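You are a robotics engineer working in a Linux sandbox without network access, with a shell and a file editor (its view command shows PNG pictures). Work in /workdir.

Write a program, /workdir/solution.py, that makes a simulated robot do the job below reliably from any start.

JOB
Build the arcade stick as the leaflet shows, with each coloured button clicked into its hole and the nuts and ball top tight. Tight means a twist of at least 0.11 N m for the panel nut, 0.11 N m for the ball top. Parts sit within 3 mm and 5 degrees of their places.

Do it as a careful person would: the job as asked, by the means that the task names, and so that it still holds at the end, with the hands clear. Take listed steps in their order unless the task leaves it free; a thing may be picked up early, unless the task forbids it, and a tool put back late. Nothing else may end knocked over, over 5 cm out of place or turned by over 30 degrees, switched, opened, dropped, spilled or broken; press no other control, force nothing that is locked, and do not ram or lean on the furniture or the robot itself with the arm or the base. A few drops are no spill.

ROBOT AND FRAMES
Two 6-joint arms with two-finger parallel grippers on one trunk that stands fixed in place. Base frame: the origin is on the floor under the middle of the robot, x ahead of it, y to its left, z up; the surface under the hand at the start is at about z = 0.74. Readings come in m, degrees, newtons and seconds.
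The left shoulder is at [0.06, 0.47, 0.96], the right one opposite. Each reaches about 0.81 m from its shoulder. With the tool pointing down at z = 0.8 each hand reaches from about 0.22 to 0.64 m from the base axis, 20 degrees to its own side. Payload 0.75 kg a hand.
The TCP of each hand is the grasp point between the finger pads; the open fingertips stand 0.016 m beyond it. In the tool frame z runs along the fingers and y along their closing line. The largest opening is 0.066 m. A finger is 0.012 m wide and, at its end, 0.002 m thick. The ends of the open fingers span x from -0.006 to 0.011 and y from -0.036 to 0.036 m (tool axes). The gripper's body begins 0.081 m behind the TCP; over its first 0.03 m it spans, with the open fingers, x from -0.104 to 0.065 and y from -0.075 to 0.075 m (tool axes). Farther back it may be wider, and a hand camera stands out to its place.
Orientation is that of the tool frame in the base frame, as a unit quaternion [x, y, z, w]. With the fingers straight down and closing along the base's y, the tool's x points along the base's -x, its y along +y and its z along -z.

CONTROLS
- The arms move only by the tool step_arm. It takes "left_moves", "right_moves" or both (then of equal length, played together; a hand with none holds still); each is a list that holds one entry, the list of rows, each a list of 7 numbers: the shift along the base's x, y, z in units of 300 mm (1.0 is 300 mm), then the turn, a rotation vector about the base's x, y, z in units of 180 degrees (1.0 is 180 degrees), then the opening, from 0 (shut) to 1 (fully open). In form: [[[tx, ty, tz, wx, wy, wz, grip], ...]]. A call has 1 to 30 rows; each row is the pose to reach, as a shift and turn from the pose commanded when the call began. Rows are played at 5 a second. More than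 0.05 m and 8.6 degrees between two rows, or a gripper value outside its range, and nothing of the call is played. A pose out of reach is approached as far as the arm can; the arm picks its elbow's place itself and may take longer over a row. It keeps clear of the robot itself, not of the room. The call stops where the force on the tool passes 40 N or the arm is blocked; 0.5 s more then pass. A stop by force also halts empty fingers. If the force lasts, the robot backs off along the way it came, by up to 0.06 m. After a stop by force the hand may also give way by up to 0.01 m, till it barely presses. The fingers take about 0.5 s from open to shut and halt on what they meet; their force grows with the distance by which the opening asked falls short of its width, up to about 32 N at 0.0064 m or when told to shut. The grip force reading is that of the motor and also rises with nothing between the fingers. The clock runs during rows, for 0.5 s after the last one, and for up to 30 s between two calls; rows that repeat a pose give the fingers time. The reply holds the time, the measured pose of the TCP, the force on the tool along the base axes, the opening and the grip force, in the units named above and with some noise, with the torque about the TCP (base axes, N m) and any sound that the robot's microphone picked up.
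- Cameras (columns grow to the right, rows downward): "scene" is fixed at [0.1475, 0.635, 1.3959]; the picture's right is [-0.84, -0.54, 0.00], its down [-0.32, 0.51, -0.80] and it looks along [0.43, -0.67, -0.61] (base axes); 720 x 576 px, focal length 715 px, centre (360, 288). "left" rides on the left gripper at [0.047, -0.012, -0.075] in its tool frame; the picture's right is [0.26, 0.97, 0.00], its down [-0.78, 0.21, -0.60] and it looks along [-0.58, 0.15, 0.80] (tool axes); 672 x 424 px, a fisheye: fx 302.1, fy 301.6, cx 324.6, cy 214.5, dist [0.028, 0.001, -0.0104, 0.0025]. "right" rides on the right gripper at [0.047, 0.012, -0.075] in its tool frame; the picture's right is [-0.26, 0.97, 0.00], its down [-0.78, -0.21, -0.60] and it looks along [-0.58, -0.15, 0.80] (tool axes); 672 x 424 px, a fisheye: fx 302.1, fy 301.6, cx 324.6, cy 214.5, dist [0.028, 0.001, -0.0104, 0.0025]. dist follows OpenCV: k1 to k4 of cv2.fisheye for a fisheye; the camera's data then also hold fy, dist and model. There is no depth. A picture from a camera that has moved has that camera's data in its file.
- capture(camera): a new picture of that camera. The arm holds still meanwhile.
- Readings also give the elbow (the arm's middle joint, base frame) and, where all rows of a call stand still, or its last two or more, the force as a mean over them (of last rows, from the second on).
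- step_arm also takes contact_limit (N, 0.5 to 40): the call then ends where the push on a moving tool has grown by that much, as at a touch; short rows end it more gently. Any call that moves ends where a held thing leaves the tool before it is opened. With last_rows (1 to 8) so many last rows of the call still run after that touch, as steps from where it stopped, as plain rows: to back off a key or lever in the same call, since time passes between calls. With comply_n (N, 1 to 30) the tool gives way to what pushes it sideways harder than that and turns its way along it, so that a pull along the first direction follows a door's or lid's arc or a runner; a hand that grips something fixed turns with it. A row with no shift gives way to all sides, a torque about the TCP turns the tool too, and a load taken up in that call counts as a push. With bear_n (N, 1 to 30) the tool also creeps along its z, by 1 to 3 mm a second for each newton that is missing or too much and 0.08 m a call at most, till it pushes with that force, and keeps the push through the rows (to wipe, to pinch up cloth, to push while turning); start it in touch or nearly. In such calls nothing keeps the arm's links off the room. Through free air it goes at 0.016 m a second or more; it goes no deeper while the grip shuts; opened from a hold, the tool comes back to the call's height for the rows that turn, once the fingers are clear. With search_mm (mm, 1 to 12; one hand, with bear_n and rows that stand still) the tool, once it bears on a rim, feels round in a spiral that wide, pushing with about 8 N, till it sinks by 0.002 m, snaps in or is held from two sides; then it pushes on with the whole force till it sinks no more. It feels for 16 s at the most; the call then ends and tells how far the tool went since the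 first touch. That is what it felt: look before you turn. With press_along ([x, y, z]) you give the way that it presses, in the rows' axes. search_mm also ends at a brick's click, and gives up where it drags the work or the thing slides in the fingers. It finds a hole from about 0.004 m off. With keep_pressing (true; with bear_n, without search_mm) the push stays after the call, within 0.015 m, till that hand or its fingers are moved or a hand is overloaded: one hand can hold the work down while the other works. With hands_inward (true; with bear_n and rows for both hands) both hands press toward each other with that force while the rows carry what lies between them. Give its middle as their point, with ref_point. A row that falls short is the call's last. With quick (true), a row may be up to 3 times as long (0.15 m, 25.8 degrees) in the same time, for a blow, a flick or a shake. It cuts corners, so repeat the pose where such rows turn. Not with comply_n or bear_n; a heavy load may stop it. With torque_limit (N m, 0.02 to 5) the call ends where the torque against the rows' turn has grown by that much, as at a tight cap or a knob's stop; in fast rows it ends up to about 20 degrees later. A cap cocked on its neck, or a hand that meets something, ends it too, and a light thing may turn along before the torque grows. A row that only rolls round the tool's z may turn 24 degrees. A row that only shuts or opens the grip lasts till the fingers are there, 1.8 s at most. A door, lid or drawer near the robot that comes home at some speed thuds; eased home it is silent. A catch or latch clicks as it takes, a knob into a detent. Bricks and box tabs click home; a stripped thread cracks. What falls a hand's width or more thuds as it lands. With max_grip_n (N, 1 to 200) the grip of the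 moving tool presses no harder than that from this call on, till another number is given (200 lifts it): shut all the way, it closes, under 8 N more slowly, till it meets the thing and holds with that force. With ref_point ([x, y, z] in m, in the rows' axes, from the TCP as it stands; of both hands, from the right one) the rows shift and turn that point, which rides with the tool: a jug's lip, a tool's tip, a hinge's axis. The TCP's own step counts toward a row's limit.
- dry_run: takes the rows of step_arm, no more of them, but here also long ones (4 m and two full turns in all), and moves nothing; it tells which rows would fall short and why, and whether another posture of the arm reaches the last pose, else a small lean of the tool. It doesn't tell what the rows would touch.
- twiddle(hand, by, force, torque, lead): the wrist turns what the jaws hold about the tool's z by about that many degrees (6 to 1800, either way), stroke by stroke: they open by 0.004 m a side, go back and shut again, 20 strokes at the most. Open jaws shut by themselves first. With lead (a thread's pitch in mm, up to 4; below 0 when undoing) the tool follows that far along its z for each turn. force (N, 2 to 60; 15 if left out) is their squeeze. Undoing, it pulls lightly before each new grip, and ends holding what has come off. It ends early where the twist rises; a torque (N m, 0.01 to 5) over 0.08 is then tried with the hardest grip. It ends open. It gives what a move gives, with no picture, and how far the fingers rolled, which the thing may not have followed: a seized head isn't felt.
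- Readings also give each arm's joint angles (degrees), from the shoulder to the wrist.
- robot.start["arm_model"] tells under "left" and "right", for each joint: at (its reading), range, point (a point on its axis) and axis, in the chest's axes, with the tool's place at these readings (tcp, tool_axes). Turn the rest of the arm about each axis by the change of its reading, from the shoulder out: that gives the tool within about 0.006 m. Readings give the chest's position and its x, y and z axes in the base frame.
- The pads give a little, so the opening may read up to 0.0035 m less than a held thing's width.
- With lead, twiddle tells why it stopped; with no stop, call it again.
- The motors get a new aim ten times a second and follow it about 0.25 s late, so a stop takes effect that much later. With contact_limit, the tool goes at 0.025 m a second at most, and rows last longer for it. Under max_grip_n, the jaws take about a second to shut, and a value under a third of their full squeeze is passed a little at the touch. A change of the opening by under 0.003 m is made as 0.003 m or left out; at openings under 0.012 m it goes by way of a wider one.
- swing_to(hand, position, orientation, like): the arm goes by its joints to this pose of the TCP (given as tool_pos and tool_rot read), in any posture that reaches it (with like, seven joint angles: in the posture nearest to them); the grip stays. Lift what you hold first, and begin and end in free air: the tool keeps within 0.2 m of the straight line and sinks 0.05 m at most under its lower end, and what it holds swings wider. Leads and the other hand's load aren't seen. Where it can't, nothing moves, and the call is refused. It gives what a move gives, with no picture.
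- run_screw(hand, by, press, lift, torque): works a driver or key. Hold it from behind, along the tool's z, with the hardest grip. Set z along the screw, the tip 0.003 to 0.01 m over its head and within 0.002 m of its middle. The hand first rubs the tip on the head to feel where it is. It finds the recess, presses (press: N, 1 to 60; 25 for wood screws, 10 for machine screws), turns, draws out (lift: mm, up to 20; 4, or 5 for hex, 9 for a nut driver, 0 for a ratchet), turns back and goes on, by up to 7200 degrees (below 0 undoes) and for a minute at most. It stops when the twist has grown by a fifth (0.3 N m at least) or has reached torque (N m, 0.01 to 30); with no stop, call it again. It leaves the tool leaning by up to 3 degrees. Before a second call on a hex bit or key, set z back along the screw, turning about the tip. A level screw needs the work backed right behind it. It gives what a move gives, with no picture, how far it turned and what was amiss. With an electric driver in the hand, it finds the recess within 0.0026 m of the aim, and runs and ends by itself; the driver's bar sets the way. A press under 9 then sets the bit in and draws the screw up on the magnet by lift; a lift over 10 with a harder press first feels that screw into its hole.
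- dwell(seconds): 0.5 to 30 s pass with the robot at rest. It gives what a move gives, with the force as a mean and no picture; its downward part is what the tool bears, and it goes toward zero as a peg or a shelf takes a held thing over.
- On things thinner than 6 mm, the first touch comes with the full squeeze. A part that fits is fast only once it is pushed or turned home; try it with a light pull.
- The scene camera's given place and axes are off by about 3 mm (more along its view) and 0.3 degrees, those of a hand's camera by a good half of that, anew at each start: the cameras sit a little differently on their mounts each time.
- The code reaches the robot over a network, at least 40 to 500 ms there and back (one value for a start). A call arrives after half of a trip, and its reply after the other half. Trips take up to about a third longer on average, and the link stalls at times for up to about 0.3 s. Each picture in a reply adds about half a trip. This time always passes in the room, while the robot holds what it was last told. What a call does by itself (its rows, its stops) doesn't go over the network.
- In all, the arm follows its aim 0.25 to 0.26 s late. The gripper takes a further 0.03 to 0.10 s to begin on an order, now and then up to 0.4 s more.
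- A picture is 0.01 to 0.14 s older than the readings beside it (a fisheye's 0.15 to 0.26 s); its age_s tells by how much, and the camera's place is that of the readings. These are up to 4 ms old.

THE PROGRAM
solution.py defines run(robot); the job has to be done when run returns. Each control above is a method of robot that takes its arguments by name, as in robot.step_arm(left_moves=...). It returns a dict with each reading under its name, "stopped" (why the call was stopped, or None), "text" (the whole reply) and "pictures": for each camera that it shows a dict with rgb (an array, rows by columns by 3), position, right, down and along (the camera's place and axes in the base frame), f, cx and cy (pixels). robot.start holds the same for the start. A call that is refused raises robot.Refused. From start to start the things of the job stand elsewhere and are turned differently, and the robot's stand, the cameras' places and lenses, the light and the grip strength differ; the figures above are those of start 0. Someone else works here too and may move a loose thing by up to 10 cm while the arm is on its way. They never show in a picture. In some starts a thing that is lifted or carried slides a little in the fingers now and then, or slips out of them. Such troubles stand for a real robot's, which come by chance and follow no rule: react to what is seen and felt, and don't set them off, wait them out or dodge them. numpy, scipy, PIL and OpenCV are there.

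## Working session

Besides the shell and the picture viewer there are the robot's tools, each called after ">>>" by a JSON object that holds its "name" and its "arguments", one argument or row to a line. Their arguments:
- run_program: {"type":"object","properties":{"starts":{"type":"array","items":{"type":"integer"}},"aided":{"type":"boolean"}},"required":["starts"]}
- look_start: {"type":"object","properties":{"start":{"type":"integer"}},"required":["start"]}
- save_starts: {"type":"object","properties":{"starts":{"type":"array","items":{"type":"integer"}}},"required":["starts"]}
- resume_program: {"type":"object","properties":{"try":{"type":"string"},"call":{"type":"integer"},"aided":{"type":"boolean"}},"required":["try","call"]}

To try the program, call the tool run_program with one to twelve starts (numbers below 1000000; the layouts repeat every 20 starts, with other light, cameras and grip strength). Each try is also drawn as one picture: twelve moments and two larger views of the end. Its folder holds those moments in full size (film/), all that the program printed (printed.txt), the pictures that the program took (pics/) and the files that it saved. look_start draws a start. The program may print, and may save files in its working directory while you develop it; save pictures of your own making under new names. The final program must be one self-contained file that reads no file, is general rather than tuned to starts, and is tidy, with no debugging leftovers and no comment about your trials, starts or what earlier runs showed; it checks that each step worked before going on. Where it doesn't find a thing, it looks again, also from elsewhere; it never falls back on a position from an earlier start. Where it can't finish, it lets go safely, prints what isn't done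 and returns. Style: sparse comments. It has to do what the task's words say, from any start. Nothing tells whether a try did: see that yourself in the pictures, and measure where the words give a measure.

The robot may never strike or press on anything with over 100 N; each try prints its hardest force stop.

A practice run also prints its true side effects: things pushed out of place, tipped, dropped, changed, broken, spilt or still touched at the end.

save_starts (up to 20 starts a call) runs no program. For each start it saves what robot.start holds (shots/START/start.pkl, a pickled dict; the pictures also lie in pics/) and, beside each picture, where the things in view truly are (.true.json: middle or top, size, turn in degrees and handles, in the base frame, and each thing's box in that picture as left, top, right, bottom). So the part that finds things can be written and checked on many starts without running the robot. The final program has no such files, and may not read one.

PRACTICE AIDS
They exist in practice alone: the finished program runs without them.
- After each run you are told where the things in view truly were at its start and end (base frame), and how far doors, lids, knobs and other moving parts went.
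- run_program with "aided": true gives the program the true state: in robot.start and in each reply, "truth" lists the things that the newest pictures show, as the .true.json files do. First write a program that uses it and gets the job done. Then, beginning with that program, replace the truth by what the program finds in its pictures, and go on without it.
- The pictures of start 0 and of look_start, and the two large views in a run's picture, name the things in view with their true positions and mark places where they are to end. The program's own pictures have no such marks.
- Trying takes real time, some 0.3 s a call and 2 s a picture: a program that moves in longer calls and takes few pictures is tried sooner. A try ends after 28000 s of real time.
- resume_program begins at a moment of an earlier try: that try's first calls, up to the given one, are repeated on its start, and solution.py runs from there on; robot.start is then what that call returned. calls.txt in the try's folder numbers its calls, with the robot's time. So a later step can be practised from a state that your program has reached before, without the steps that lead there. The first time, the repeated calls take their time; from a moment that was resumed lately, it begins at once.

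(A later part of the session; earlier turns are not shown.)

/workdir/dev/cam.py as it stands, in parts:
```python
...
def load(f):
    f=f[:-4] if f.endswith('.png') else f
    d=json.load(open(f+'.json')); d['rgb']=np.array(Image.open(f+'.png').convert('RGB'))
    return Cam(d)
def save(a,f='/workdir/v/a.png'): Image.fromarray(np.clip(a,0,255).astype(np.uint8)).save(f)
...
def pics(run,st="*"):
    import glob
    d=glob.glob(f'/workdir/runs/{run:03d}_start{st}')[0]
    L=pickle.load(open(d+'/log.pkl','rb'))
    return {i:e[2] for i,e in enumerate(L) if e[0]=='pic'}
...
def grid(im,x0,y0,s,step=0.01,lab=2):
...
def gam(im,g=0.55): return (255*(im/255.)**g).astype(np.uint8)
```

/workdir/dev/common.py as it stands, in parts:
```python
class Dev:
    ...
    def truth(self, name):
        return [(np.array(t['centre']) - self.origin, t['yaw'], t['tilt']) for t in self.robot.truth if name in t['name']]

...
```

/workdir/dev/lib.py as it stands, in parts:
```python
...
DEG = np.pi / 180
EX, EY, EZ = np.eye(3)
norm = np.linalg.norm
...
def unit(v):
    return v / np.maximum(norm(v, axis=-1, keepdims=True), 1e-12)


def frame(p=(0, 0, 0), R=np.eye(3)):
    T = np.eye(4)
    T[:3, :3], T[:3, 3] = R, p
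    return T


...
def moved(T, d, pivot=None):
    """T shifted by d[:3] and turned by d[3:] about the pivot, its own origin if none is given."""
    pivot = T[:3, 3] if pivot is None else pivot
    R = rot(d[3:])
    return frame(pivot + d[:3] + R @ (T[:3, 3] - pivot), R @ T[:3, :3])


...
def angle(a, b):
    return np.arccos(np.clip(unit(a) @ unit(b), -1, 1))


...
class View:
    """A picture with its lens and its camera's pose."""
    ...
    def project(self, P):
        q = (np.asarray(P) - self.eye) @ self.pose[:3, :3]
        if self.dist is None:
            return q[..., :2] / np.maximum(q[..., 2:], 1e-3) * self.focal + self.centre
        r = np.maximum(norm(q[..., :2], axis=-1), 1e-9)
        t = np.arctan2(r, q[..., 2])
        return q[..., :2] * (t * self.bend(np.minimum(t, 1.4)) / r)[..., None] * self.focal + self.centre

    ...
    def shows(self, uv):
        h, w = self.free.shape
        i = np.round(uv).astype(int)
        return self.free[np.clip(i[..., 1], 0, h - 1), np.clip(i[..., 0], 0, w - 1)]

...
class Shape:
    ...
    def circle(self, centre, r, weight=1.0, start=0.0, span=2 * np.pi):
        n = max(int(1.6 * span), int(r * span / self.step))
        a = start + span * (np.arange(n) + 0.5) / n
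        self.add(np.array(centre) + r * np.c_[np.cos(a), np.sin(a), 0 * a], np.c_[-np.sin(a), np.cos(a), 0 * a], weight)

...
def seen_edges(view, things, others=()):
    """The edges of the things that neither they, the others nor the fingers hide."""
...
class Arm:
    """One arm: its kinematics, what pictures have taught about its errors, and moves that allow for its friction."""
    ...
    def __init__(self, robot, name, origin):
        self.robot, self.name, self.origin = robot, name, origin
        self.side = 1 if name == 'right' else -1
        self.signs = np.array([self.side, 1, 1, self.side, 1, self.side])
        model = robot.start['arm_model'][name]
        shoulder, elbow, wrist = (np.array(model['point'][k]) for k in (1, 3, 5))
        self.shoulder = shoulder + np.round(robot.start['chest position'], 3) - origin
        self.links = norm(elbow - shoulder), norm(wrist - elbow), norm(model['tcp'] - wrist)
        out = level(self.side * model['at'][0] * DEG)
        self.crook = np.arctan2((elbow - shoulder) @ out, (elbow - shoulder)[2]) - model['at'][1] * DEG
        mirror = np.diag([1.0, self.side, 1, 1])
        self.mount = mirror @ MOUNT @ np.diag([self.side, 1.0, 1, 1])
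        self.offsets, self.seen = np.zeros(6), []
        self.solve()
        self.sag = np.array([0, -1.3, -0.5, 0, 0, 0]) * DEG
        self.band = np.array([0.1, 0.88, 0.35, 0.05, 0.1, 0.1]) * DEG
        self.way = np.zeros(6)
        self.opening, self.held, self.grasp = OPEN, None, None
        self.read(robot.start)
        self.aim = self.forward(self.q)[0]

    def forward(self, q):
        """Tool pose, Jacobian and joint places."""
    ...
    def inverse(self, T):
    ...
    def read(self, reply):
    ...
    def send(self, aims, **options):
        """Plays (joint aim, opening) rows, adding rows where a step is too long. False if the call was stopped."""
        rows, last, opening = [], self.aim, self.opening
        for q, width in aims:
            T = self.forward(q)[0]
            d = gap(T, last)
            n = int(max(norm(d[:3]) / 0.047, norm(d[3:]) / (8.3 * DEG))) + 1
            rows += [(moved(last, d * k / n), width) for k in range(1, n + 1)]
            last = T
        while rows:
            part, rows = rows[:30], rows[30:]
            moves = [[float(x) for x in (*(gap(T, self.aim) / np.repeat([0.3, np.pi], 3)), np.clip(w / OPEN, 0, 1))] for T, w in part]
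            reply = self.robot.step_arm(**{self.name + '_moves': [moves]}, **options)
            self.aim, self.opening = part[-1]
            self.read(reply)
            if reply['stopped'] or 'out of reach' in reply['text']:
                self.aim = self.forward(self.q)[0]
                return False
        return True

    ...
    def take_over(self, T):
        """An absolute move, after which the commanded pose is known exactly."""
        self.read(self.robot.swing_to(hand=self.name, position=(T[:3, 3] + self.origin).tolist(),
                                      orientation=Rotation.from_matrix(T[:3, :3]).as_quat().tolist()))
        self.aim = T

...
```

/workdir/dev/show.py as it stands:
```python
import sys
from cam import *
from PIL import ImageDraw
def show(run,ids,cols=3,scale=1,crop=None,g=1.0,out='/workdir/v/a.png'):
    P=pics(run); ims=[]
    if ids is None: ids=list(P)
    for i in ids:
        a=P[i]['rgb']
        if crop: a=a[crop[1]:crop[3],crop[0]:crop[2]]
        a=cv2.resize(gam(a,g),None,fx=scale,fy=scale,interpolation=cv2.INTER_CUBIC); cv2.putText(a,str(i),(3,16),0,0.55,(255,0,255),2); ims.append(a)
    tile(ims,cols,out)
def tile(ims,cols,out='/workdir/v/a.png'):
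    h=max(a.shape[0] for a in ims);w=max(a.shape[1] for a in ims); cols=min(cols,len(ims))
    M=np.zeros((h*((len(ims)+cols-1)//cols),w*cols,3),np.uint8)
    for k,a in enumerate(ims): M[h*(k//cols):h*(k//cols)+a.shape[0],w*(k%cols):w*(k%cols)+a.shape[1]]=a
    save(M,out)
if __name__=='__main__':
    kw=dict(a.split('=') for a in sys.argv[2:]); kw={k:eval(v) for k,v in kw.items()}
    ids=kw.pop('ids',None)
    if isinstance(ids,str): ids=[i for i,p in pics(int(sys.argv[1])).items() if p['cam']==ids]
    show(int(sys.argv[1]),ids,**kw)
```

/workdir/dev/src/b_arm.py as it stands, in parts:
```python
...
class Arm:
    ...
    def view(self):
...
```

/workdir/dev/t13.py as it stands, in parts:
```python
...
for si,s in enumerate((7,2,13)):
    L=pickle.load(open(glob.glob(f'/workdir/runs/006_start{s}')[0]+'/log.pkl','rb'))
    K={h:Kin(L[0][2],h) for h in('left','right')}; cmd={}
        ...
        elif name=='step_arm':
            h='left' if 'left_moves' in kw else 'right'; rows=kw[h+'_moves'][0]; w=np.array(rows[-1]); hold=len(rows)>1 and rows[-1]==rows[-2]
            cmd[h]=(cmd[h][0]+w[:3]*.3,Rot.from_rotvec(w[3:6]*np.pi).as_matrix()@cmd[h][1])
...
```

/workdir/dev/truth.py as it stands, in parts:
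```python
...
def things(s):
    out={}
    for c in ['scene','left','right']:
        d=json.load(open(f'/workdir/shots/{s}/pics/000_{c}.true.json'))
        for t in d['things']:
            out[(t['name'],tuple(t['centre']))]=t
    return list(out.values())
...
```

>>> {"name": "run_program", "arguments": {
  "starts": [2],
  "aided": true
}}

```text
start 2: the program crashed; ended at 632 s after 313 calls; force stops 0; side effects: none; picture: runs/009_start2/film.png
truly, at the start (base frame, m): encoder board middle [0.35, 0.08, 0.766], turned -90.0 degrees; joystick unit middle [0.306, -0.05, 0.794], turned 67.0 degrees; top panel middle [0.465, 0.228, 0.765], turned 0.0 degrees; shaft sleeve middle [0.504, -0.152, 0.768], turned -178.0 degrees; dust washer middle [0.333, -0.175, 0.761], turned -90.0 degrees; panel nut middle [0.385, -0.175, 0.756], turned 0.0 degrees; panel nut middle [0.397, -0.241, 0.756], turned -33.0 degrees; panel nut middle [0.439, -0.336, 0.756], turned -9.0 degrees; panel nut middle [0.394, -0.303, 0.756], turned -156.0 degrees; blue arcade button middle [0.554, -0.368, 0.755], turned -128.0 degrees; red arcade button middle [0.497, -0.358, 0.755], turned -70.0 degrees; yellow arcade button middle [0.511, -0.246, 0.765], turned -90.0 degrees; white arcade button middle [0.563, -0.246, 0.765], turned -90.0 degrees; white arcade button middle [0.459, -0.192, 0.765], turned -90.0 degrees; yellow arcade button middle [0.511, -0.192, 0.765], turned -90.0 degrees; blue arcade button middle [0.563, -0.192, 0.765], turned -90.0 degrees
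truly, at the end (base frame, m): encoder board middle [0.35, 0.08, 0.766], turned -90.0 degrees; joystick unit middle [0.306, -0.05, 0.794], turned 67.0 degrees; top panel middle [0.465, 0.228, 0.765], turned 0.0 degrees; shaft sleeve middle [0.504, -0.152, 0.768], turned -178.0 degrees; dust washer middle [0.333, -0.175, 0.761], turned -90.0 degrees; panel nut middle [0.385, -0.175, 0.756], turned 0.0 degrees; panel nut middle [0.397, -0.241, 0.756], turned -33.0 degrees; panel nut middle [0.439, -0.336, 0.756], turned -9.0 degrees; panel nut middle [0.394, -0.303, 0.756], turned -156.0 degrees; blue arcade button middle [0.554, -0.368, 0.755], turned -128.0 degrees; red arcade button middle [0.497, -0.358, 0.755], turned -70.0 degrees; yellow arcade button middle [0.511, -0.246, 0.765], turned -90.0 degrees; white arcade button middle [0.563, -0.246, 0.765], turned -90.0 degrees; white arcade button middle [0.459, -0.192, 0.765], turned -90.0 degrees; yellow arcade button middle [0.511, -0.192, 0.765], turned -90.0 degrees; blue arcade button middle [0.563, -0.192, 0.765], turned -90.0 degrees
Traceback (most recent call last):
  File "solution.py", line 813, in run
    T = d.outward(a, (-0.11, -0.09, 0.785), lean)
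  File "solution.py", line 758, in outward
    raise Trouble('reach')
<run_path>.Trouble: reach
```

```bash
cd /workdir/runs; cat 009*/out.txt | cut -c1-220
```

```text
7 mount left [-1.08  0.26  0.58  0.09  0.03  0.05] 0.8323784518231402
10 look left at [ -1.78  64.56 910.61] innov [-1.7  -5.28  0.32  2.17 -4.87 -1.02] n 449 m 316 share 0.70 sd [0.59 0.25 0.27] t 0.95 
13 look left at [-49.96  46.66 880.51] innov [-1.54 -3.9  -0.1   0.56 -0.56  0.13] n 530 m 382 share 0.72 sd [0.2  0.17 0.17] t 0.76 
16 look left at [ 42.2  140.   892.55] innov [ 2.17 -0.23 -1.34  0.39  0.49  0.38] n 635 m 387 share 0.61 sd [0.28 0.14 0.28] t 0.94 
18 look left at [ 59.74  20.5  865.64] innov [ 0.16  0.45 -1.8   0.09 -0.3   0.24] n 220 m 166 share 0.75 sd [0.35 0.28 0.23] t 0.95 
20 look left at [-59.2  117.89 869.4 ] innov [-0.04 -1.78 -0.32  0.22 -0.11  0.26] n 502 m 289 share 0.58 sd [0.22 0.16 0.19] t 0.87 
20 offsets [-1.8  -0.12  0.12  5.43 -1.96 -1.29] sag [-0.   -1.33 -0.27  0.03 -0.12 -0.03] band [0.08 0.99 0.09 0.19 0.09 0.15]
27 go  [ 0.71 -0.96  1.52] [-0.5   0.86  0.17] [ 0.12 -0.96  0.14] [-0.53  0.37 -0.06] [-0.74 -0.33 -0.15] [0.03 0.05 0.09]
28 look left at [-64.88 102.6  834.21] innov [-0.18 -1.22 -0.83  0.32 -0.23  0.11] n 544 m 344 share 0.63 sd [0.17 0.13 0.2 ] t 0.79 
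32 go  [ 0.29  0.12 -0.83] [-0.1  -0.89 -0.3 ] [ 0.47 -0.84  1.8 ] [ 0.    0.11 -0.74] [-0.01 -0.07  0.02]
33 look left at [-63.76 103.89 834.18] innov [ 0.2  -0.41 -0.32  0.05 -0.13  0.1 ] n 545 m 344 share 0.63 sd [0.16 0.12 0.19] t 0.80 
38 go  [-0.33  1.17 -3.39] [-0.69 -0.84  0.2 ] [-0.05  0.23 -0.09] [0.07 0.13 0.12]
39 look left at [ 64.35 103.79 834.68] innov [ 0.39 -0.57 -0.29  0.17 -0.13 -0.05] n 202 m 126 share 0.62 sd [0.24 0.18 0.18] t 0.82 
44 go  [-0.23  0.39 -2.77] [0.59 0.02 3.38] [-0.33  0.55 -2.25] [-0.61 -0.17  0.53] [-0.54  0.75 -3.48] [ 0.26  0.33 -0.06]
45 look left at [ 63.52 104.62 831.53] innov [ 0.05 -0.29 -0.05  0.09 -0.07  0.03] n 207 m 123 share 0.60 sd [0.23 0.16 0.17] t 0.79 
52 go  [-0.62  0.91 -2.96] [-0.92  1.26 -4.22] [ 0.53  0.44 -0.36] [ 0.22  0.74 -1.6 ] [ 0.09  0.03 -0.62] [-0.02 -0.1  -0.28]
53 look left at [ 19.24  20.02 832.2 ] innov [-1.   -0.15 -2.45  0.19  0.14 -0.08] n 270 m 168 share 0.62 sd [0.23 0.16 0.11] t 0.93 
58 go  [ 0.3  -0.41  0.96] [-0.87  0.65 -2.88] [-0.99  0.64 -3.99] [-0.22  0.09  2.05] [-0.34  0.42  0.46] [ 0.12  0.1  -0.03]
59 look left at [ 19.68  20.5  837.49] innov [-0.07 -0.01  2.01 -0.17 -0.14  0.1 ] n 272 m 169 share 0.62 sd [0.22 0.18 0.11] t 0.79 
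67 go  [ 0.12  0.77 -4.95] [-0.44  1.16 -5.45] [ 0.73 -1.21  1.79] [-0.19  0.75 -0.01] [-0.16 -0.38 -0.16] [-0.14  0.09  0.08]
68 look left at [-29.05 -20.71 830.3 ] innov [ 1.17 -0.29  0.48 -0.13  0.07  0.03] n 358 m 254 share 0.71 sd [0.1  0.19 0.1 ] t 0.80 
73 go  [0.31 0.23 2.05] [-0.71  1.12 -6.25] [-0.19  0.5   1.  ] [-1.1   0.72 -4.18] [-0.65 -0.01 -0.54] [ 0.01  0.1  -0.03]
74 look left at [-30.61 -19.96 829.63] innov [ 0.11  0.11  0.21 -0.02  0.07 -0.01] n 357 m 258 share 0.73 sd [0.1  0.18 0.1 ] t 0.79 
82 go  [-1.48  0.85 -3.46] [-1.03  0.37 -3.96] [-0.55 -0.16  1.75] [-0.27 -0.5   1.96] [-0.29 -0.48  1.79] [ 0.   -0.03 -0.04]
83 look left at [-30.71 -60.66 831.6 ] innov [-0.5  -0.33 -0.28  0.04 -0.08 -0.01] n 244 m 131 share 0.54 sd [0.12 0.25 0.16] t 0.92 
88 go  [ 0.9   1.03 -0.65] [ 0.06  0.22 -0.69] [ 0.63 -0.38 -0.95] [ 0.51 -0.08 -0.43] [ 0.14  0.5  -1.29] [ 0.05 -0.14 -0.05]
89 look left at [-29.97 -59.52 828.65] innov [-0.22 -0.23 -0.21  0.   -0.09  0.05] n 239 m 129 share 0.54 sd [0.11 0.24 0.15] t 0.88 
96 go  [ 0.65 -1.44  2.6 ] [0.1  0.33 0.95] [ 0.46 -0.45  0.13] [ 1.44 -0.66  0.41] [ 0.61 -0.19  0.49] [ 0.12 -0.14 -0.28]
97 look left at [-129.81   89.45  810.19] innov [-0.48 -0.48 -0.23  0.26  0.12  0.06] n 488 m 287 share 0.59 sd [0.15 0.16 0.17] t 1.02 
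101 go  [-0.55 -0.28  0.67] [-0.49 -0.74  1.15] [ 0.14  0.52 -0.09] [ 0.11  0.03 -0.05] [-0.01  0.    0.04]
102 look left at [-129.93   89.87  810.08] innov [-0.13 -0.3   0.23  0.03  0.    0.03] n 489 m 279 share 0.57 sd [0.15 0.15 0.17] t 0.95 
109 go  [-1.16  0.42 -0.07] [-0.55 -0.85  0.11] [ 0.22 -0.59  0.3 ] [-0.03 -0.23  0.31] [0.01 0.09 0.15]
110 look left at [-140.12   90.09  816.07] innov [ 0.09  0.3   0.94 -0.15  0.14  0.14] n 265 m 159 share 0.60 sd [0.23 0.14 0.22] t 0.89 
112 go  [ 1.01 -0.77  0.73] [-0.19 -0.3   0.11] [-0.12  0.11 -0.13]
113 look left at [-140.14   89.65  815.28] innov [ 0.21 -0.01  0.27 -0.13  0.23  0.12] n 259 m 162 share 0.62 sd [0.15 0.13 0.16] t 0.78 
118 go  [0.73 0.39 0.29] [0.2  0.02 0.17] [-0.01 -0.08  0.28]
119 look left at [-141.99   89.99  808.25] innov [-2.38 -0.06 -2.09 -0.   -0.09  0.1 ] n 169 m 95 share 0.56 sd [0.13 0.24 0.14] t 0.81 
123 go  [-1.65  0.13 -1.26] [-0.65  0.84 -1.06] [-0.23  0.63 -0.36] [0.07 0.2  0.05] [ 0.03 -0.06 -0.03]
124 look left at [-139.89   90.15  810.39] innov [-0.16 -0.07  0.15 -0.02 -0.13  0.05] n 175 m 97 share 0.56 sd [0.12 0.21 0.13] t 0.80 
132 go  [ 0.73 -0.18  1.31] [-0.83  0.69 -0.47] [ 1.   -0.89  0.07] [-0.11  0.52  0.22] [ 0.64 -0.35  0.64] [-0.06 -0.   -0.06]
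133 look left at [-139.55   89.45  810.63] innov [-0.24 -0.22 -0.02 -0.06 -0.09  0.02] n 419 m 302 share 0.72 sd [0.16 0.21 0.16] t 0.95 
136 go  [-0.14  0.58 -0.85] [ 0.09 -0.34  0.81] [ 0.13 -0.15 -0.48] [-0.17 -0.03  0.02]
137 look left at [-140.05   89.93  809.71] innov [-0.26  0.06  0.19  0.02 -0.04 -0.01] n 417 m 301 share 0.72 sd [0.15 0.19 0.15] t 0.77 
137 sag [-0.12 -1.04 -0.55  0.01 -0.04 -0.2 ] band [0.14 0.78 0.44 0.1  0.09 0.23]
144 mount right [-1.03 -0.93  2.33  0.01  0.06 -0.03] 0.691515988865287
147 look right at [  0.02 -69.91 911.71] innov [-3.53  0.84 27.22 -2.31 -4.1   2.87] n 418 m 120 share 0.29 sd [0.87 0.63 0.63] t 0.96 BAD
149 look right at [-50.24 -48.84 882.34] innov [-0.68  0.49  0.56 -1.46 -0.75  2.3 ] n 336 m 242 share 0.72 sd [0.18 0.24 0.16] t 0.93 
152 look right at [  43.04 -140.21  886.  ] innov [ 2.9  -0.81 -1.66  0.01  1.24  0.28] n 852 m 476 share 0.56 sd [0.28 0.22 0.49] t 0.78 
154 look right at [ 57.17 -20.86 864.33] innov [-1.8  -1.06 -2.62  0.3  -0.05  0.02] n 357 m 224 share 0.63 sd [0.32 0.2  0.2 ] t 0.73 
156 look right at [ -61.34 -119.29  870.44] innov [-1.55  0.36 -0.76 -0.25 -0.65  0.1 ] n 320 m 146 share 0.46 sd [0.22 0.19 0.3 ] t 0.77 
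156 offsets [ 0.29 -0.49  0.42 -0.53  0.12 -2.08] sag [-0.02 -1.39 -0.28 -0.04 -0.15  0.03] band [0.11 0.77 0.06 0.04 0.   0.33]
163 go  [1.04 0.8  0.92] [-0.33  0.68  0.04] [-0.13  0.38  0.04] [-0.72 -0.3   0.18] [ 0.53 -0.21  0.25] [ 0.02 -0.08  0.06]
164 look right at [ -63.05 -104.02  835.68] innov [ 0.49  0.23  0.53 -0.2   0.01  0.02] n 273 m 110 share 0.40 sd [0.3  0.14 0.26] t 0.75 
168 go  [-0.03 -0.49 -1.22] [ 0.38 -0.17  1.57] [1.05 1.   1.22] [-0.12 -0.11  0.47] [0.   0.03 0.1 ]
169 look right at [ -64.19 -103.84  835.17] innov [ 0.01  0.32 -0.2  -0.03  0.07  0.  ] n 278 m 111 share 0.40 sd [0.29 0.14 0.24] t 0.69 
176 go  [ -2.65  -2.26 -10.99] [-0.46 -0.99 -1.13] [-0.04  0.92  1.51] [0.43 1.16 7.  ] [ 0.48 -0.18  2.22] [ 0.14 -0.06 -0.07]
177 look right at [  64.87 -105.37  837.87] innov [ 0.41 -1.28  0.66  0.02 -0.11  0.13] n 141 m 74 share 0.53 sd [0.36 0.14 0.41] t 0.68 
182 go  [ 1.69 -1.05  2.74] [ 0.16 -0.37  2.26] [0.66 0.03 1.96] [ 0.49  0.38 -0.83] [0.66 0.42 2.75] [ 0.09 -0.1   0.  ]
183 look right at [  64.44 -103.4   837.98] innov [-0.3   0.07  0.31  0.06 -0.08  0.02] n 144 m 93 share 0.65 sd [0.34 0.13 0.37] t 0.74 
190 go  [-0.62 -0.87 -2.67] [-0.53 -0.31  1.24] [-0.52 -0.39 -0.27] [ 0.58 -0.26  0.92] [0.46 0.02 0.11] [ 0.08 -0.06  0.01]
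191 look right at [ 19.2  -19.99 835.48] innov [-1.5   0.06  0.43  0.01 -0.09  0.03] n 266 m 174 share 0.65 sd [0.26 0.22 0.12] t 0.75 
196 go  [-0.19  0.58  1.58] [-0.28 -0.    1.48] [0.27 0.51 4.68] [-0.51 -1.24 -5.68] [-0.27 -0.09 -5.12] [-0.14  0.12 -0.14]
197 look right at [ 19.88 -20.08 829.8 ] innov [-0.16  0.11 -0.02  0.04 -0.19 -0.08] n 259 m 180 share 0.69 sd [0.23 0.2  0.11] t 0.78 
205 go  [0.47 0.94 3.14] [-0.4   0.85  1.23] [ 0.08 -0.29 -1.54] [-0.95 -1.43 -1.62] [0.46 1.39 1.74] [ 0.39 -0.09  0.03]
206 look right at [-28.6  -18.48 831.51] innov [ 1.06  0.2  -0.23 -0.25  0.51 -0.01] n 279 m 203 share 0.73 sd [0.12 0.28 0.11] t 0.79 
211 go  [ 0.08 -0.27 -2.35] [-0.6  -1.07 -2.34] [ 0.67  0.14 -0.17] [ 0.91 -0.02  1.05] [ 0.31 -0.03  3.35] [-0.03 -0.07 -0.11]
212 look right at [-29.46 -19.75 833.7 ] innov [0.48 0.39 0.76 0.21 0.01 0.01] n 282 m 200 share 0.71 sd [0.12 0.21 0.16] t 0.74 
219 go  [ 0.08 -1.22  0.84] [0.19 0.25 1.23] [ 0.8   0.39 -0.39] [-0.19  0.18  0.33] [ 0.02  0.04 -0.17]
220 look right at [-31.42 -59.22 830.66] innov [-1.39  0.81  0.46 -0.18 -0.16 -0.22] n 299 m 172 share 0.58 sd [0.12 0.15 0.25] t 0.80 
225 go  [ 0.46  0.94 -0.45] [ 0.68  0.17 -0.26] [ 0.15 -0.14 -1.65] [-0.35 -0.66 -0.63] [-0.16 -0.47 -0.43] [-0.15 -0.02  0.02]
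226 look right at [-30.74 -60.38 829.61] innov [-0.84  0.35  0.16 -0.12 -0.07 -0.01] n 296 m 173 share 0.58 sd [0.11 0.14 0.26] t 0.79 
233 go  [0.36 0.21 2.36] [-0.18 -0.53 -0.27] [0.27 0.82 2.56] [-0.26 -0.03  0.89] [-0.66 -0.92 -0.56] [-0.38  0.21  0.09]
234 look right at [-180.16  -40.34  870.  ] innov [ 0.52  0.71  0.68 -0.02  0.    0.01] n 731 m 362 share 0.50 sd [0.25 0.31 0.31] t 0.74 
239 go  [-0.27  0.15 -1.14] [0.53 1.25 0.02] [ 0.12 -0.95  0.38] [-0.57 -1.05 -0.49] [0.24 0.69 0.45] [ 0.12 -0.03 -0.1 ]
240 look right at [-179.73  -39.27  870.55] innov [ 0.04  0.24  0.28 -0.05  0.01 -0.04] n 736 m 358 share 0.49 sd [0.24 0.3  0.29] t 0.70 
245 go  [0.4  1.15 1.55] [-0.27 -0.06  1.08] [ 0.1   0.24 -0.14] [ 0.04  0.09 -0.14]
246 look right at [-180.09  -39.97  868.66] innov [-0.21 -0.13 -1.22 -0.24  0.19 -0.03] n 696 m 347 share 0.50 sd [0.26 0.31 0.31] t 0.79 
250 go  [-0.49 -0.28 -0.05] [ 0.04 -0.57 -0.12] [ 0.03 -0.45 -0.05] [ 0.12 -0.35  0.14] [-0.09 -0.04  0.07]
251 look right at [-179.68  -40.36  870.41] innov [ 0.19  0.07  0.25  0.   -0.03 -0.04] n 701 m 344 share 0.49 sd [0.24 0.29 0.29] t 0.75 
254 go  [ 0.09 -0.02 -0.27] [-0.09 -0.1   0.08]
255 look right at [-179.51  -38.69  870.2 ] innov [ 0.57  1.81  0.68  0.14  0.18 -0.13] n 350 m 162 share 0.46 sd [0.22 0.36 0.31] t 0.70 
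260 go  [ 0.39  0.81 -0.3 ] [ 0.29  0.51 -0.29] [-0.43 -1.   -1.85] [ 0.38 -0.18 -0.18] [ 0.78  0.32 -0.19] [-0.17  0.02  0.06]
261 look right at [-179.25  -40.    869.72] innov [ 0.24  0.18  0.27 -0.1   0.18 -0.06] n 347 m 172 share 0.50 sd [0.21 0.33 0.3 ] t 0.76 
268 go  [0.98 1.3  2.09] [0.26 0.4  0.3 ] [-0.53 -0.12  0.32] [0.47 0.31 0.12] [ 0.27 -0.    0.24] [-0.14 -0.04 -0.09]
269 look right at [-179.03  -41.    871.43] innov [ 0.74 -1.28  1.64 -0.04  0.08  0.02] n 344 m 167 share 0.49 sd [0.28 0.44 0.36] t 0.77 
274 go  [-0.56 -2.53 -1.04] [-0.36 -0.51 -0.36] [-0.74  0.77 -0.61] [ 0.64  0.01 -0.99] [-0.05 -0.41 -0.69] [-0.04 -0.01 -0.  ]
275 look right at [-180.23  -40.65  869.2 ] innov [-0.13 -0.62  0.4  -0.06  0.16 -0.03] n 339 m 166 share 0.49 sd [0.27 0.41 0.32] t 0.77 
282 go  [-0.2   0.19  2.15] [0.8  0.61 1.94] [-0.3  -0.29  0.06] [-0.31 -0.01  0.16] [-0.03  0.09  0.18]
283 look right at [-181.39  -40.27  869.2 ] innov [-1.24 -0.38 -1.23 -0.18  0.08  0.15] n 113 m 60 share 0.54 sd [0.38 0.77 0.45] t 0.78 
287 go  [-0.09  0.94 -0.01] [0.22 0.45 0.19] [ 0.39  0.65 -0.32] [0.   0.35 0.  ] [ 0.09 -0.05  0.  ]
288 look right at [-180.19  -39.79  870.13] innov [-0.42 -0.32 -0.23 -0.19 -0.09  0.  ] n 116 m 67 share 0.58 sd [0.35 0.74 0.4 ] t 0.85 
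292 go  [-0.29 -1.08 -0.34] [-0.12 -0.17 -0.24] [0.07 0.03 0.01]
293 look right at [-180.88  -40.14  867.67] innov [-1.02  0.43 -2.73 -0.25 -0.15  0.03] n 163 m 93 share 0.57 sd [0.27 0.47 0.32] t 0.77 
296 go  [ 0.03 -0.95 -0.93] [0.65 0.17 1.53] [-0.13 -0.22  0.25] [ 0.03  0.16 -0.23]
297 look right at [-179.87  -40.29  870.19] innov [-0.02  0.41 -0.89 -0.12 -0.25 -0.1 ] n 172 m 102 share 0.59 sd [0.25 0.43 0.29] t 0.79 
297 sag [ 0.05 -0.93 -0.43 -0.12 -0.04  0.21] band [0.11 0.79 0.17 0.   0.   0.05]
305 go  [1.12 0.47 0.64] [ 0.61 -0.22 -0.88] [-0.97 -1.23 -0.11] [-0.06 -0.62 -0.15] [ 0.04 -0.01 -0.19] [ 0.02 -0.03 -0.11]
306 press 0 [ 0.06  0.09 -9.61  0.05  0.05 -0.03] F [-0.31 -0.3   1.64] e [-0.05 -0.32 -0.1  -0.15 -0.28  0.21] tau [ 0.01 -0.59 -0.1  -0.03  0.23  0.01]
307 press 1 [ -0.06  -0.04 -13.3    0.05   0.08  -0.05] F [-0.38  0.15  1.62] e [-0.04 -0.27 -0.14 -0.17 -0.32  0.23] tau [ 0.24 -0.67 -0.24  0.01  0.14 -0.05]
308 press 2 [  0.09  -0.35 -18.28   0.02   0.11  -0.  ] F [-0.99 -1.29  1.58] e [-0.   -0.38 -0.14 -0.18 -0.25  0.31] tau [-0.01 -0.35  0.33 -0.09  0.44 -0.05]
309 press 3 [  0.18  -0.26 -18.37   0.04   0.1   -0.  ] F [-5.45 -6.88  8.14] e [-0.    0.06 -0.56 -0.19 -0.69  0.32] tau [-0.24 -2.38  1.2  -0.06  1.71  0.  ]
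310 press 4 [  0.29  -0.25 -18.48  -0.01   0.14  -0.01] F [ -9.75 -10.96  15.58] e [ 0.01  0.46 -0.48 -0.19 -1.24  0.32] tau [-0.02 -4.86  1.62  0.02  2.96  0.03]
311 press 5 [  0.49  -0.15 -18.58  -0.03   0.12   0.  ] F [-12.53 -13.83  23.13] e [ 0.01  0.89 -0.43 -0.17 -1.71  0.32] tau [ 0.09 -7.77  1.3   0.05  3.82  0.  ]
```

```bash
cd /workdir/dev; cat > rl.py <<'E'
from lib import *
import pickle,glob
from show import tile,gam,save
np.set_printoptions(precision=2,suppress=True,linewidth=220)
def rdir(run,st='*'): return sorted(glob.glob(f'/workdir/runs/{run:03d}_start{st}'))[0]
def log(run,st='*'):
    with open(rdir(run,st)+'/log.pkl','rb') as f:
        while True:
            try: yield pickle.load(f)
            except (EOFError,pickle.UnpicklingError): return
def mkview(d):
    v=View(dict(rgb=d['rgb'],f=d['focal'][0],fy=d['focal'][1],cx=d['centre'][0],cy=d['centre'][1],dist=d['dist'],model='fisheye' if d['dist'] is not None else None),d['pose'])
    v.free=np.unpackbits(d['free'])[:v.free.size].reshape(v.free.shape).astype(bool); v.tool=d['tool']; v.width=d['width']; return v
def entries(run,st='*',tag=None): return [(t,n,kw) for t,n,kw in log(run,st) if t!='call' and (tag is None or t==tag)]
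def mmdeg(d): return np.r_[d[:3]*1e3,d[3:]/DEG]
def zoom(v,X,half,px=320,g=.6,things=(),others=(),up=EZ):
    X=np.array(X,float); d=unit(X-v.eye); ex=unit(np.cross(d,up)); ey=np.cross(d,ex); s=2*half/px; o=X-ex*half-ey*half
    G=o+np.arange(px)[None,:,None]*ex*s+np.arange(px)[:,None,None]*ey*s
    a=gam(cv2.remap(v.rgb,v.project(G).astype(np.float32),None,cv2.INTER_CUBIC),g)
    if things:
        P=seen_edges(v,things,others)[0]; r=P-v.eye; Q=v.eye+r*(((X-v.eye)@d)/(r@d))[:,None]-o
        for u in np.c_[Q@ex,Q@ey]/s:
            if np.abs(u).max()<3000: cv2.circle(a,tuple(np.round(u*16).astype(int)),18,(255,0,255),-1,cv2.LINE_AA,4)
    return a
def overlay(v,things=(),others=(),scale=1,g=.7,mask=False):
    a=cv2.resize(gam(v.rgb,g),None,fx=scale,fy=scale,interpolation=cv2.INTER_CUBIC)
    if mask:
        m=cv2.resize(v.free.astype(np.uint8),a.shape[1::-1]); a[cv2.morphologyEx(m,cv2.MORPH_GRADIENT,np.ones((2,2),np.uint8))>0]=(0,255,0)
    if things:
        for u in v.project(seen_edges(v,things,others)[0]): cv2.circle(a,tuple(np.round(((u+.5)*scale-.5)*16).astype(int)),14,(255,0,255),-1,cv2.LINE_AA,4)
    return a
def label(a,s): cv2.putText(a,str(s),(3,14),0,0.5,(255,0,255),1); return a
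class Fake:
    def __init__(s,st): s.start=pickle.load(open(f'/workdir/shots/{st%20}/start.pkl','rb'))
E
cat > t15.py <<'E'
from rl import *
from scipy.optimize import least_squares
import sys
run,st=int(sys.argv[1]),int(sys.argv[2])
A={h:Arm(Fake(st),h,np.zeros(3)) for h in('left','right')}; seq={h:[] for h in A}; clock=0
for t,n,kw in log(run):
    if t!='call' or 'clock' not in kw['reply']: continue
    r=kw['reply']; k=kw['kw']
    if kw['name']=='swing_to':
        a=A[k['hand']]; a.aim=frame(k['position'],Rotation.from_quat(k['orientation']).as_matrix()); a.read(r); a.t=r['clock']
    else:
        h='left' if 'left_moves' in k else 'right'; a=A[h]; q0=a.q; c0=a.inverse(a.aim)
        Ts=[moved(a.aim,np.array(w[:6])*np.repeat([.3,np.pi],3)) for w in k[h+'_moves'][0]]; a.aim=Ts[-1]; a.read(r)
        C=np.array([c0]+[a.inverse(T) for T in Ts]); dur=r['clock']-a.t; a.t=r['clock']
        if r['stopped'] or 'out of reach' in r['text']: print('stop',n); a.aim=a.forward(a.q)[0]; continue
        if norm(a.force)<14 and n<308: seq[h].append((q0,C,a.q,dur-0.2*len(Ts)-0.5,n))
def sim(S,j,p):
    s,D,t1,t2,s1=p; out=[]
    L=max(len(x[1]) for x in S); dt=.02; T=np.arange(-int(3/dt),int((0.2*(L-1)+0.5)/dt))*dt
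    U=np.array([np.interp(T-(L-len(C))*.2-0.15,np.arange(len(C))*.2,C[:,j]) for _,C,_,_,_ in S])/DEG
    t0=np.array([(L-len(x[1]))*.2-min(max(x[3],0),3) for x in S]); q=np.array([x[0][j] for x in S])/DEG
    reach=np.array([np.sin(x[2][1]+.2)*.306+np.sin(x[2][1]+x[2][2])*.3 for x in S])-.55
    for i,t in enumerate(T):
        e=U[:,i]-q-s-s1*reach; f=np.clip(e,-D,D); q=q+(t>=t0)*((e-f)*(1-np.exp(-dt/t1))+f*dt/t2)
    return q-np.array([x[2][j] for x in S])/DEG
for h in seq:
  S=[x for x in seq[h] if len(x[1])<16]
  print(h,len(S),'gap',np.percentile([x[3] for x in S],[10,50,90]))
  for j in range(6):
    f=least_squares(lambda p:sim(S,j,p),[[0,-1.3,-.5,0,0,0][j],[.13,.9,.4,.2,.2,.2][j],.1,10,0],bounds=([-3,0,.01,.3,-10],[3,3,1,200,10]),loss='soft_l1',f_scale=.05,x_scale=[.1,.1,.05,5,1],max_nfev=25)
    print(j,f.x,'rms',np.round(f.fun.std(),3),'mad',np.round(1.48*np.median(np.abs(f.fun)),3))
E
time python3 t15.py 9 2
```

```text
left 98 gap [0.4 0.4 1.1]
0 [-0.05  0.15  0.01  5.15  0.02] rms 0.056 mad 0.038
1 [-1.27  0.96  0.17 18.61 -1.17] rms 0.248 mad 0.074
2 [-0.72  0.5   0.01 18.67 -3.11] rms 0.639 mad 0.232
3 [-0.01  0.09  0.4   2.58  0.51] rms 0.105 mad 0.071
4 [0.01 0.38 0.04 1.09 1.38] rms 0.377 mad 0.194
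5 [-0.11  0.18  0.21  4.01 -0.31] rms 0.153 mad 0.114
right 126 gap [0.4 0.4 1.1]
0 [0.   0.18 0.03 4.19 0.02] rms 0.041 mad 0.024
1 [-1.31  0.85  0.11 22.29 -2.68] rms 0.156 mad 0.074
2 [-0.4   0.37  0.01  1.33  0.16] rms 0.275 mad 0.134
3 [ 0.03  0.07  0.22  4.8  -0.21] rms 0.1 mad 0.08
4 [-0.08  0.41  0.02  0.73  0.05] rms 0.235 mad 0.18
5 [ 0.07  0.16  0.24 19.47  0.36] rms 0.122 mad 0.069
real	0m6.686s
user	0m6.701s
sys	0m0.065s
```

```bash
cd /workdir/dev; cat > t16.py <<'E'
from rl import *
E=entries(9); V={n:mkview(kw['view']) for t,n,kw in E}
def ortho(v,x,y,z,s=0.15e-3,g=.6):
    from cam import grid
    w,h=int((y[1]-y[0])*1e-3/s),int((x[1]-x[0])*1e-3/s)
    G=np.array([x[1],y[1],z])*1e-3+np.arange(w)[None,:,None]*[0,-s,0]+np.arange(h)[:,None,None]*[-s,0,0]
    return grid(gam(cv2.remap(v.rgb,v.project(G).astype(np.float32),None,cv2.INTER_CUBIC),g),y[1]*1e-3,x[1]*1e-3,-s,0.005,2)
if __name__=='__main__':
    ims=[label(ortho(V[n],(-177,-123),(40,140),761.6),n) for n in(102,113,124,137)]
    ims+=[label(zoom(V[n],(-.194,-.04,.785),.06,330),n) for n in(240,251,261,275)]
    tile(ims[:4],2); a=np.array(__import__('PIL.Image').Image.open('/workdir/v/a.png'))
    b=np.hstack(ims[4:]); save(np.vstack([a[:,:1320],b]))
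E
python3 t16.py
```

```text
(no output)
```

View /workdir/v/a.png

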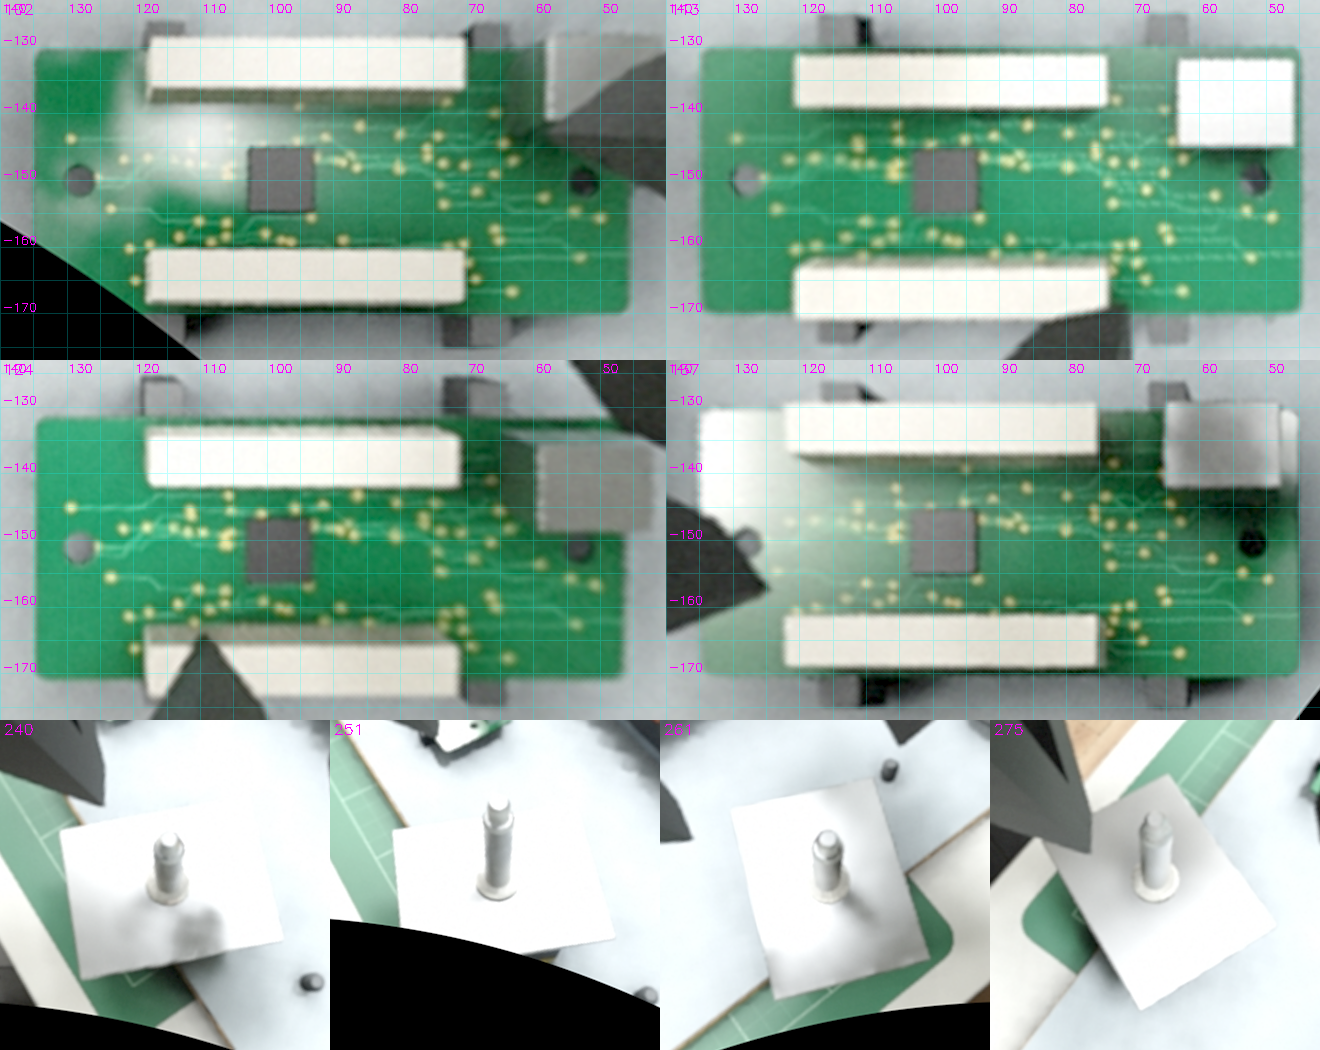

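```bash
cd /workdir/dev; cat > t17.py <<'E'
from rl import *
import cam as C0
def old_views(sts=(7,2,13)):
    out=[]; P={s:C0.pics(6,s) for s in sts}
    for (st,h),i,p,R,f,c in pickle.load(open('poses6b.pkl','rb')):
        if st not in sts: continue
        out.append((st,h,i,P[st][i],frame(p,R)))
    return out
def mk(o):
    st,h,i,pic,T=o; a=Arm(Fake(st),h,np.zeros(3)); a.picture=lambda:pic; a.width=pic['reading'][h+'_gripper_width']; v=a.view(); v.pose=T; v.maps={}; return v
def pick(O,X,n,el=(0,90),half=.02):
    X=np.array(X); res=[]
    for o in sorted(O,key=lambda o:norm(o[4][:3,3]-X)):
        d=o[4][:3,3]-X; e=np.degrees(np.arcsin(d[2]/norm(d)))
        if not el[0]<=e<=el[1] or angle(-d,o[4][:3,2])>1.0: continue
        v=mk(o)
        if v.shows(v.project(X+half*np.array([[0,0,0],[1,1,0],[-1,1,0],[1,-1,0],[-1,-1,0]]))).all(): res.append(v)
        if len(res)==n: break
    return res
if __name__=='__main__':
    ims=[]
    for st,org in((7,[.45,-.01,0]),(2,[.5,-.01,0]),(13,[.55,-.01,0])):
        O=old_views([st]); T=O[0][3]['truth']; import truth
        X=[np.array(t['centre'])-org for t in truth.things(st) if 'joy' in t['name']][0]
        ims+=[label(zoom(v,X,.06,330),st) for v in pick(O,X,4,(10,55),.015)]
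    E=entries(9); ims+=[label(zoom(mkview(kw['view']),(-.194,-.04,.785),.06,330),n) for t,n,kw in E if n in(288,297,110,97)]
    tile(ims,4)
E
python3 t17.py
```

```text
(no output)
```

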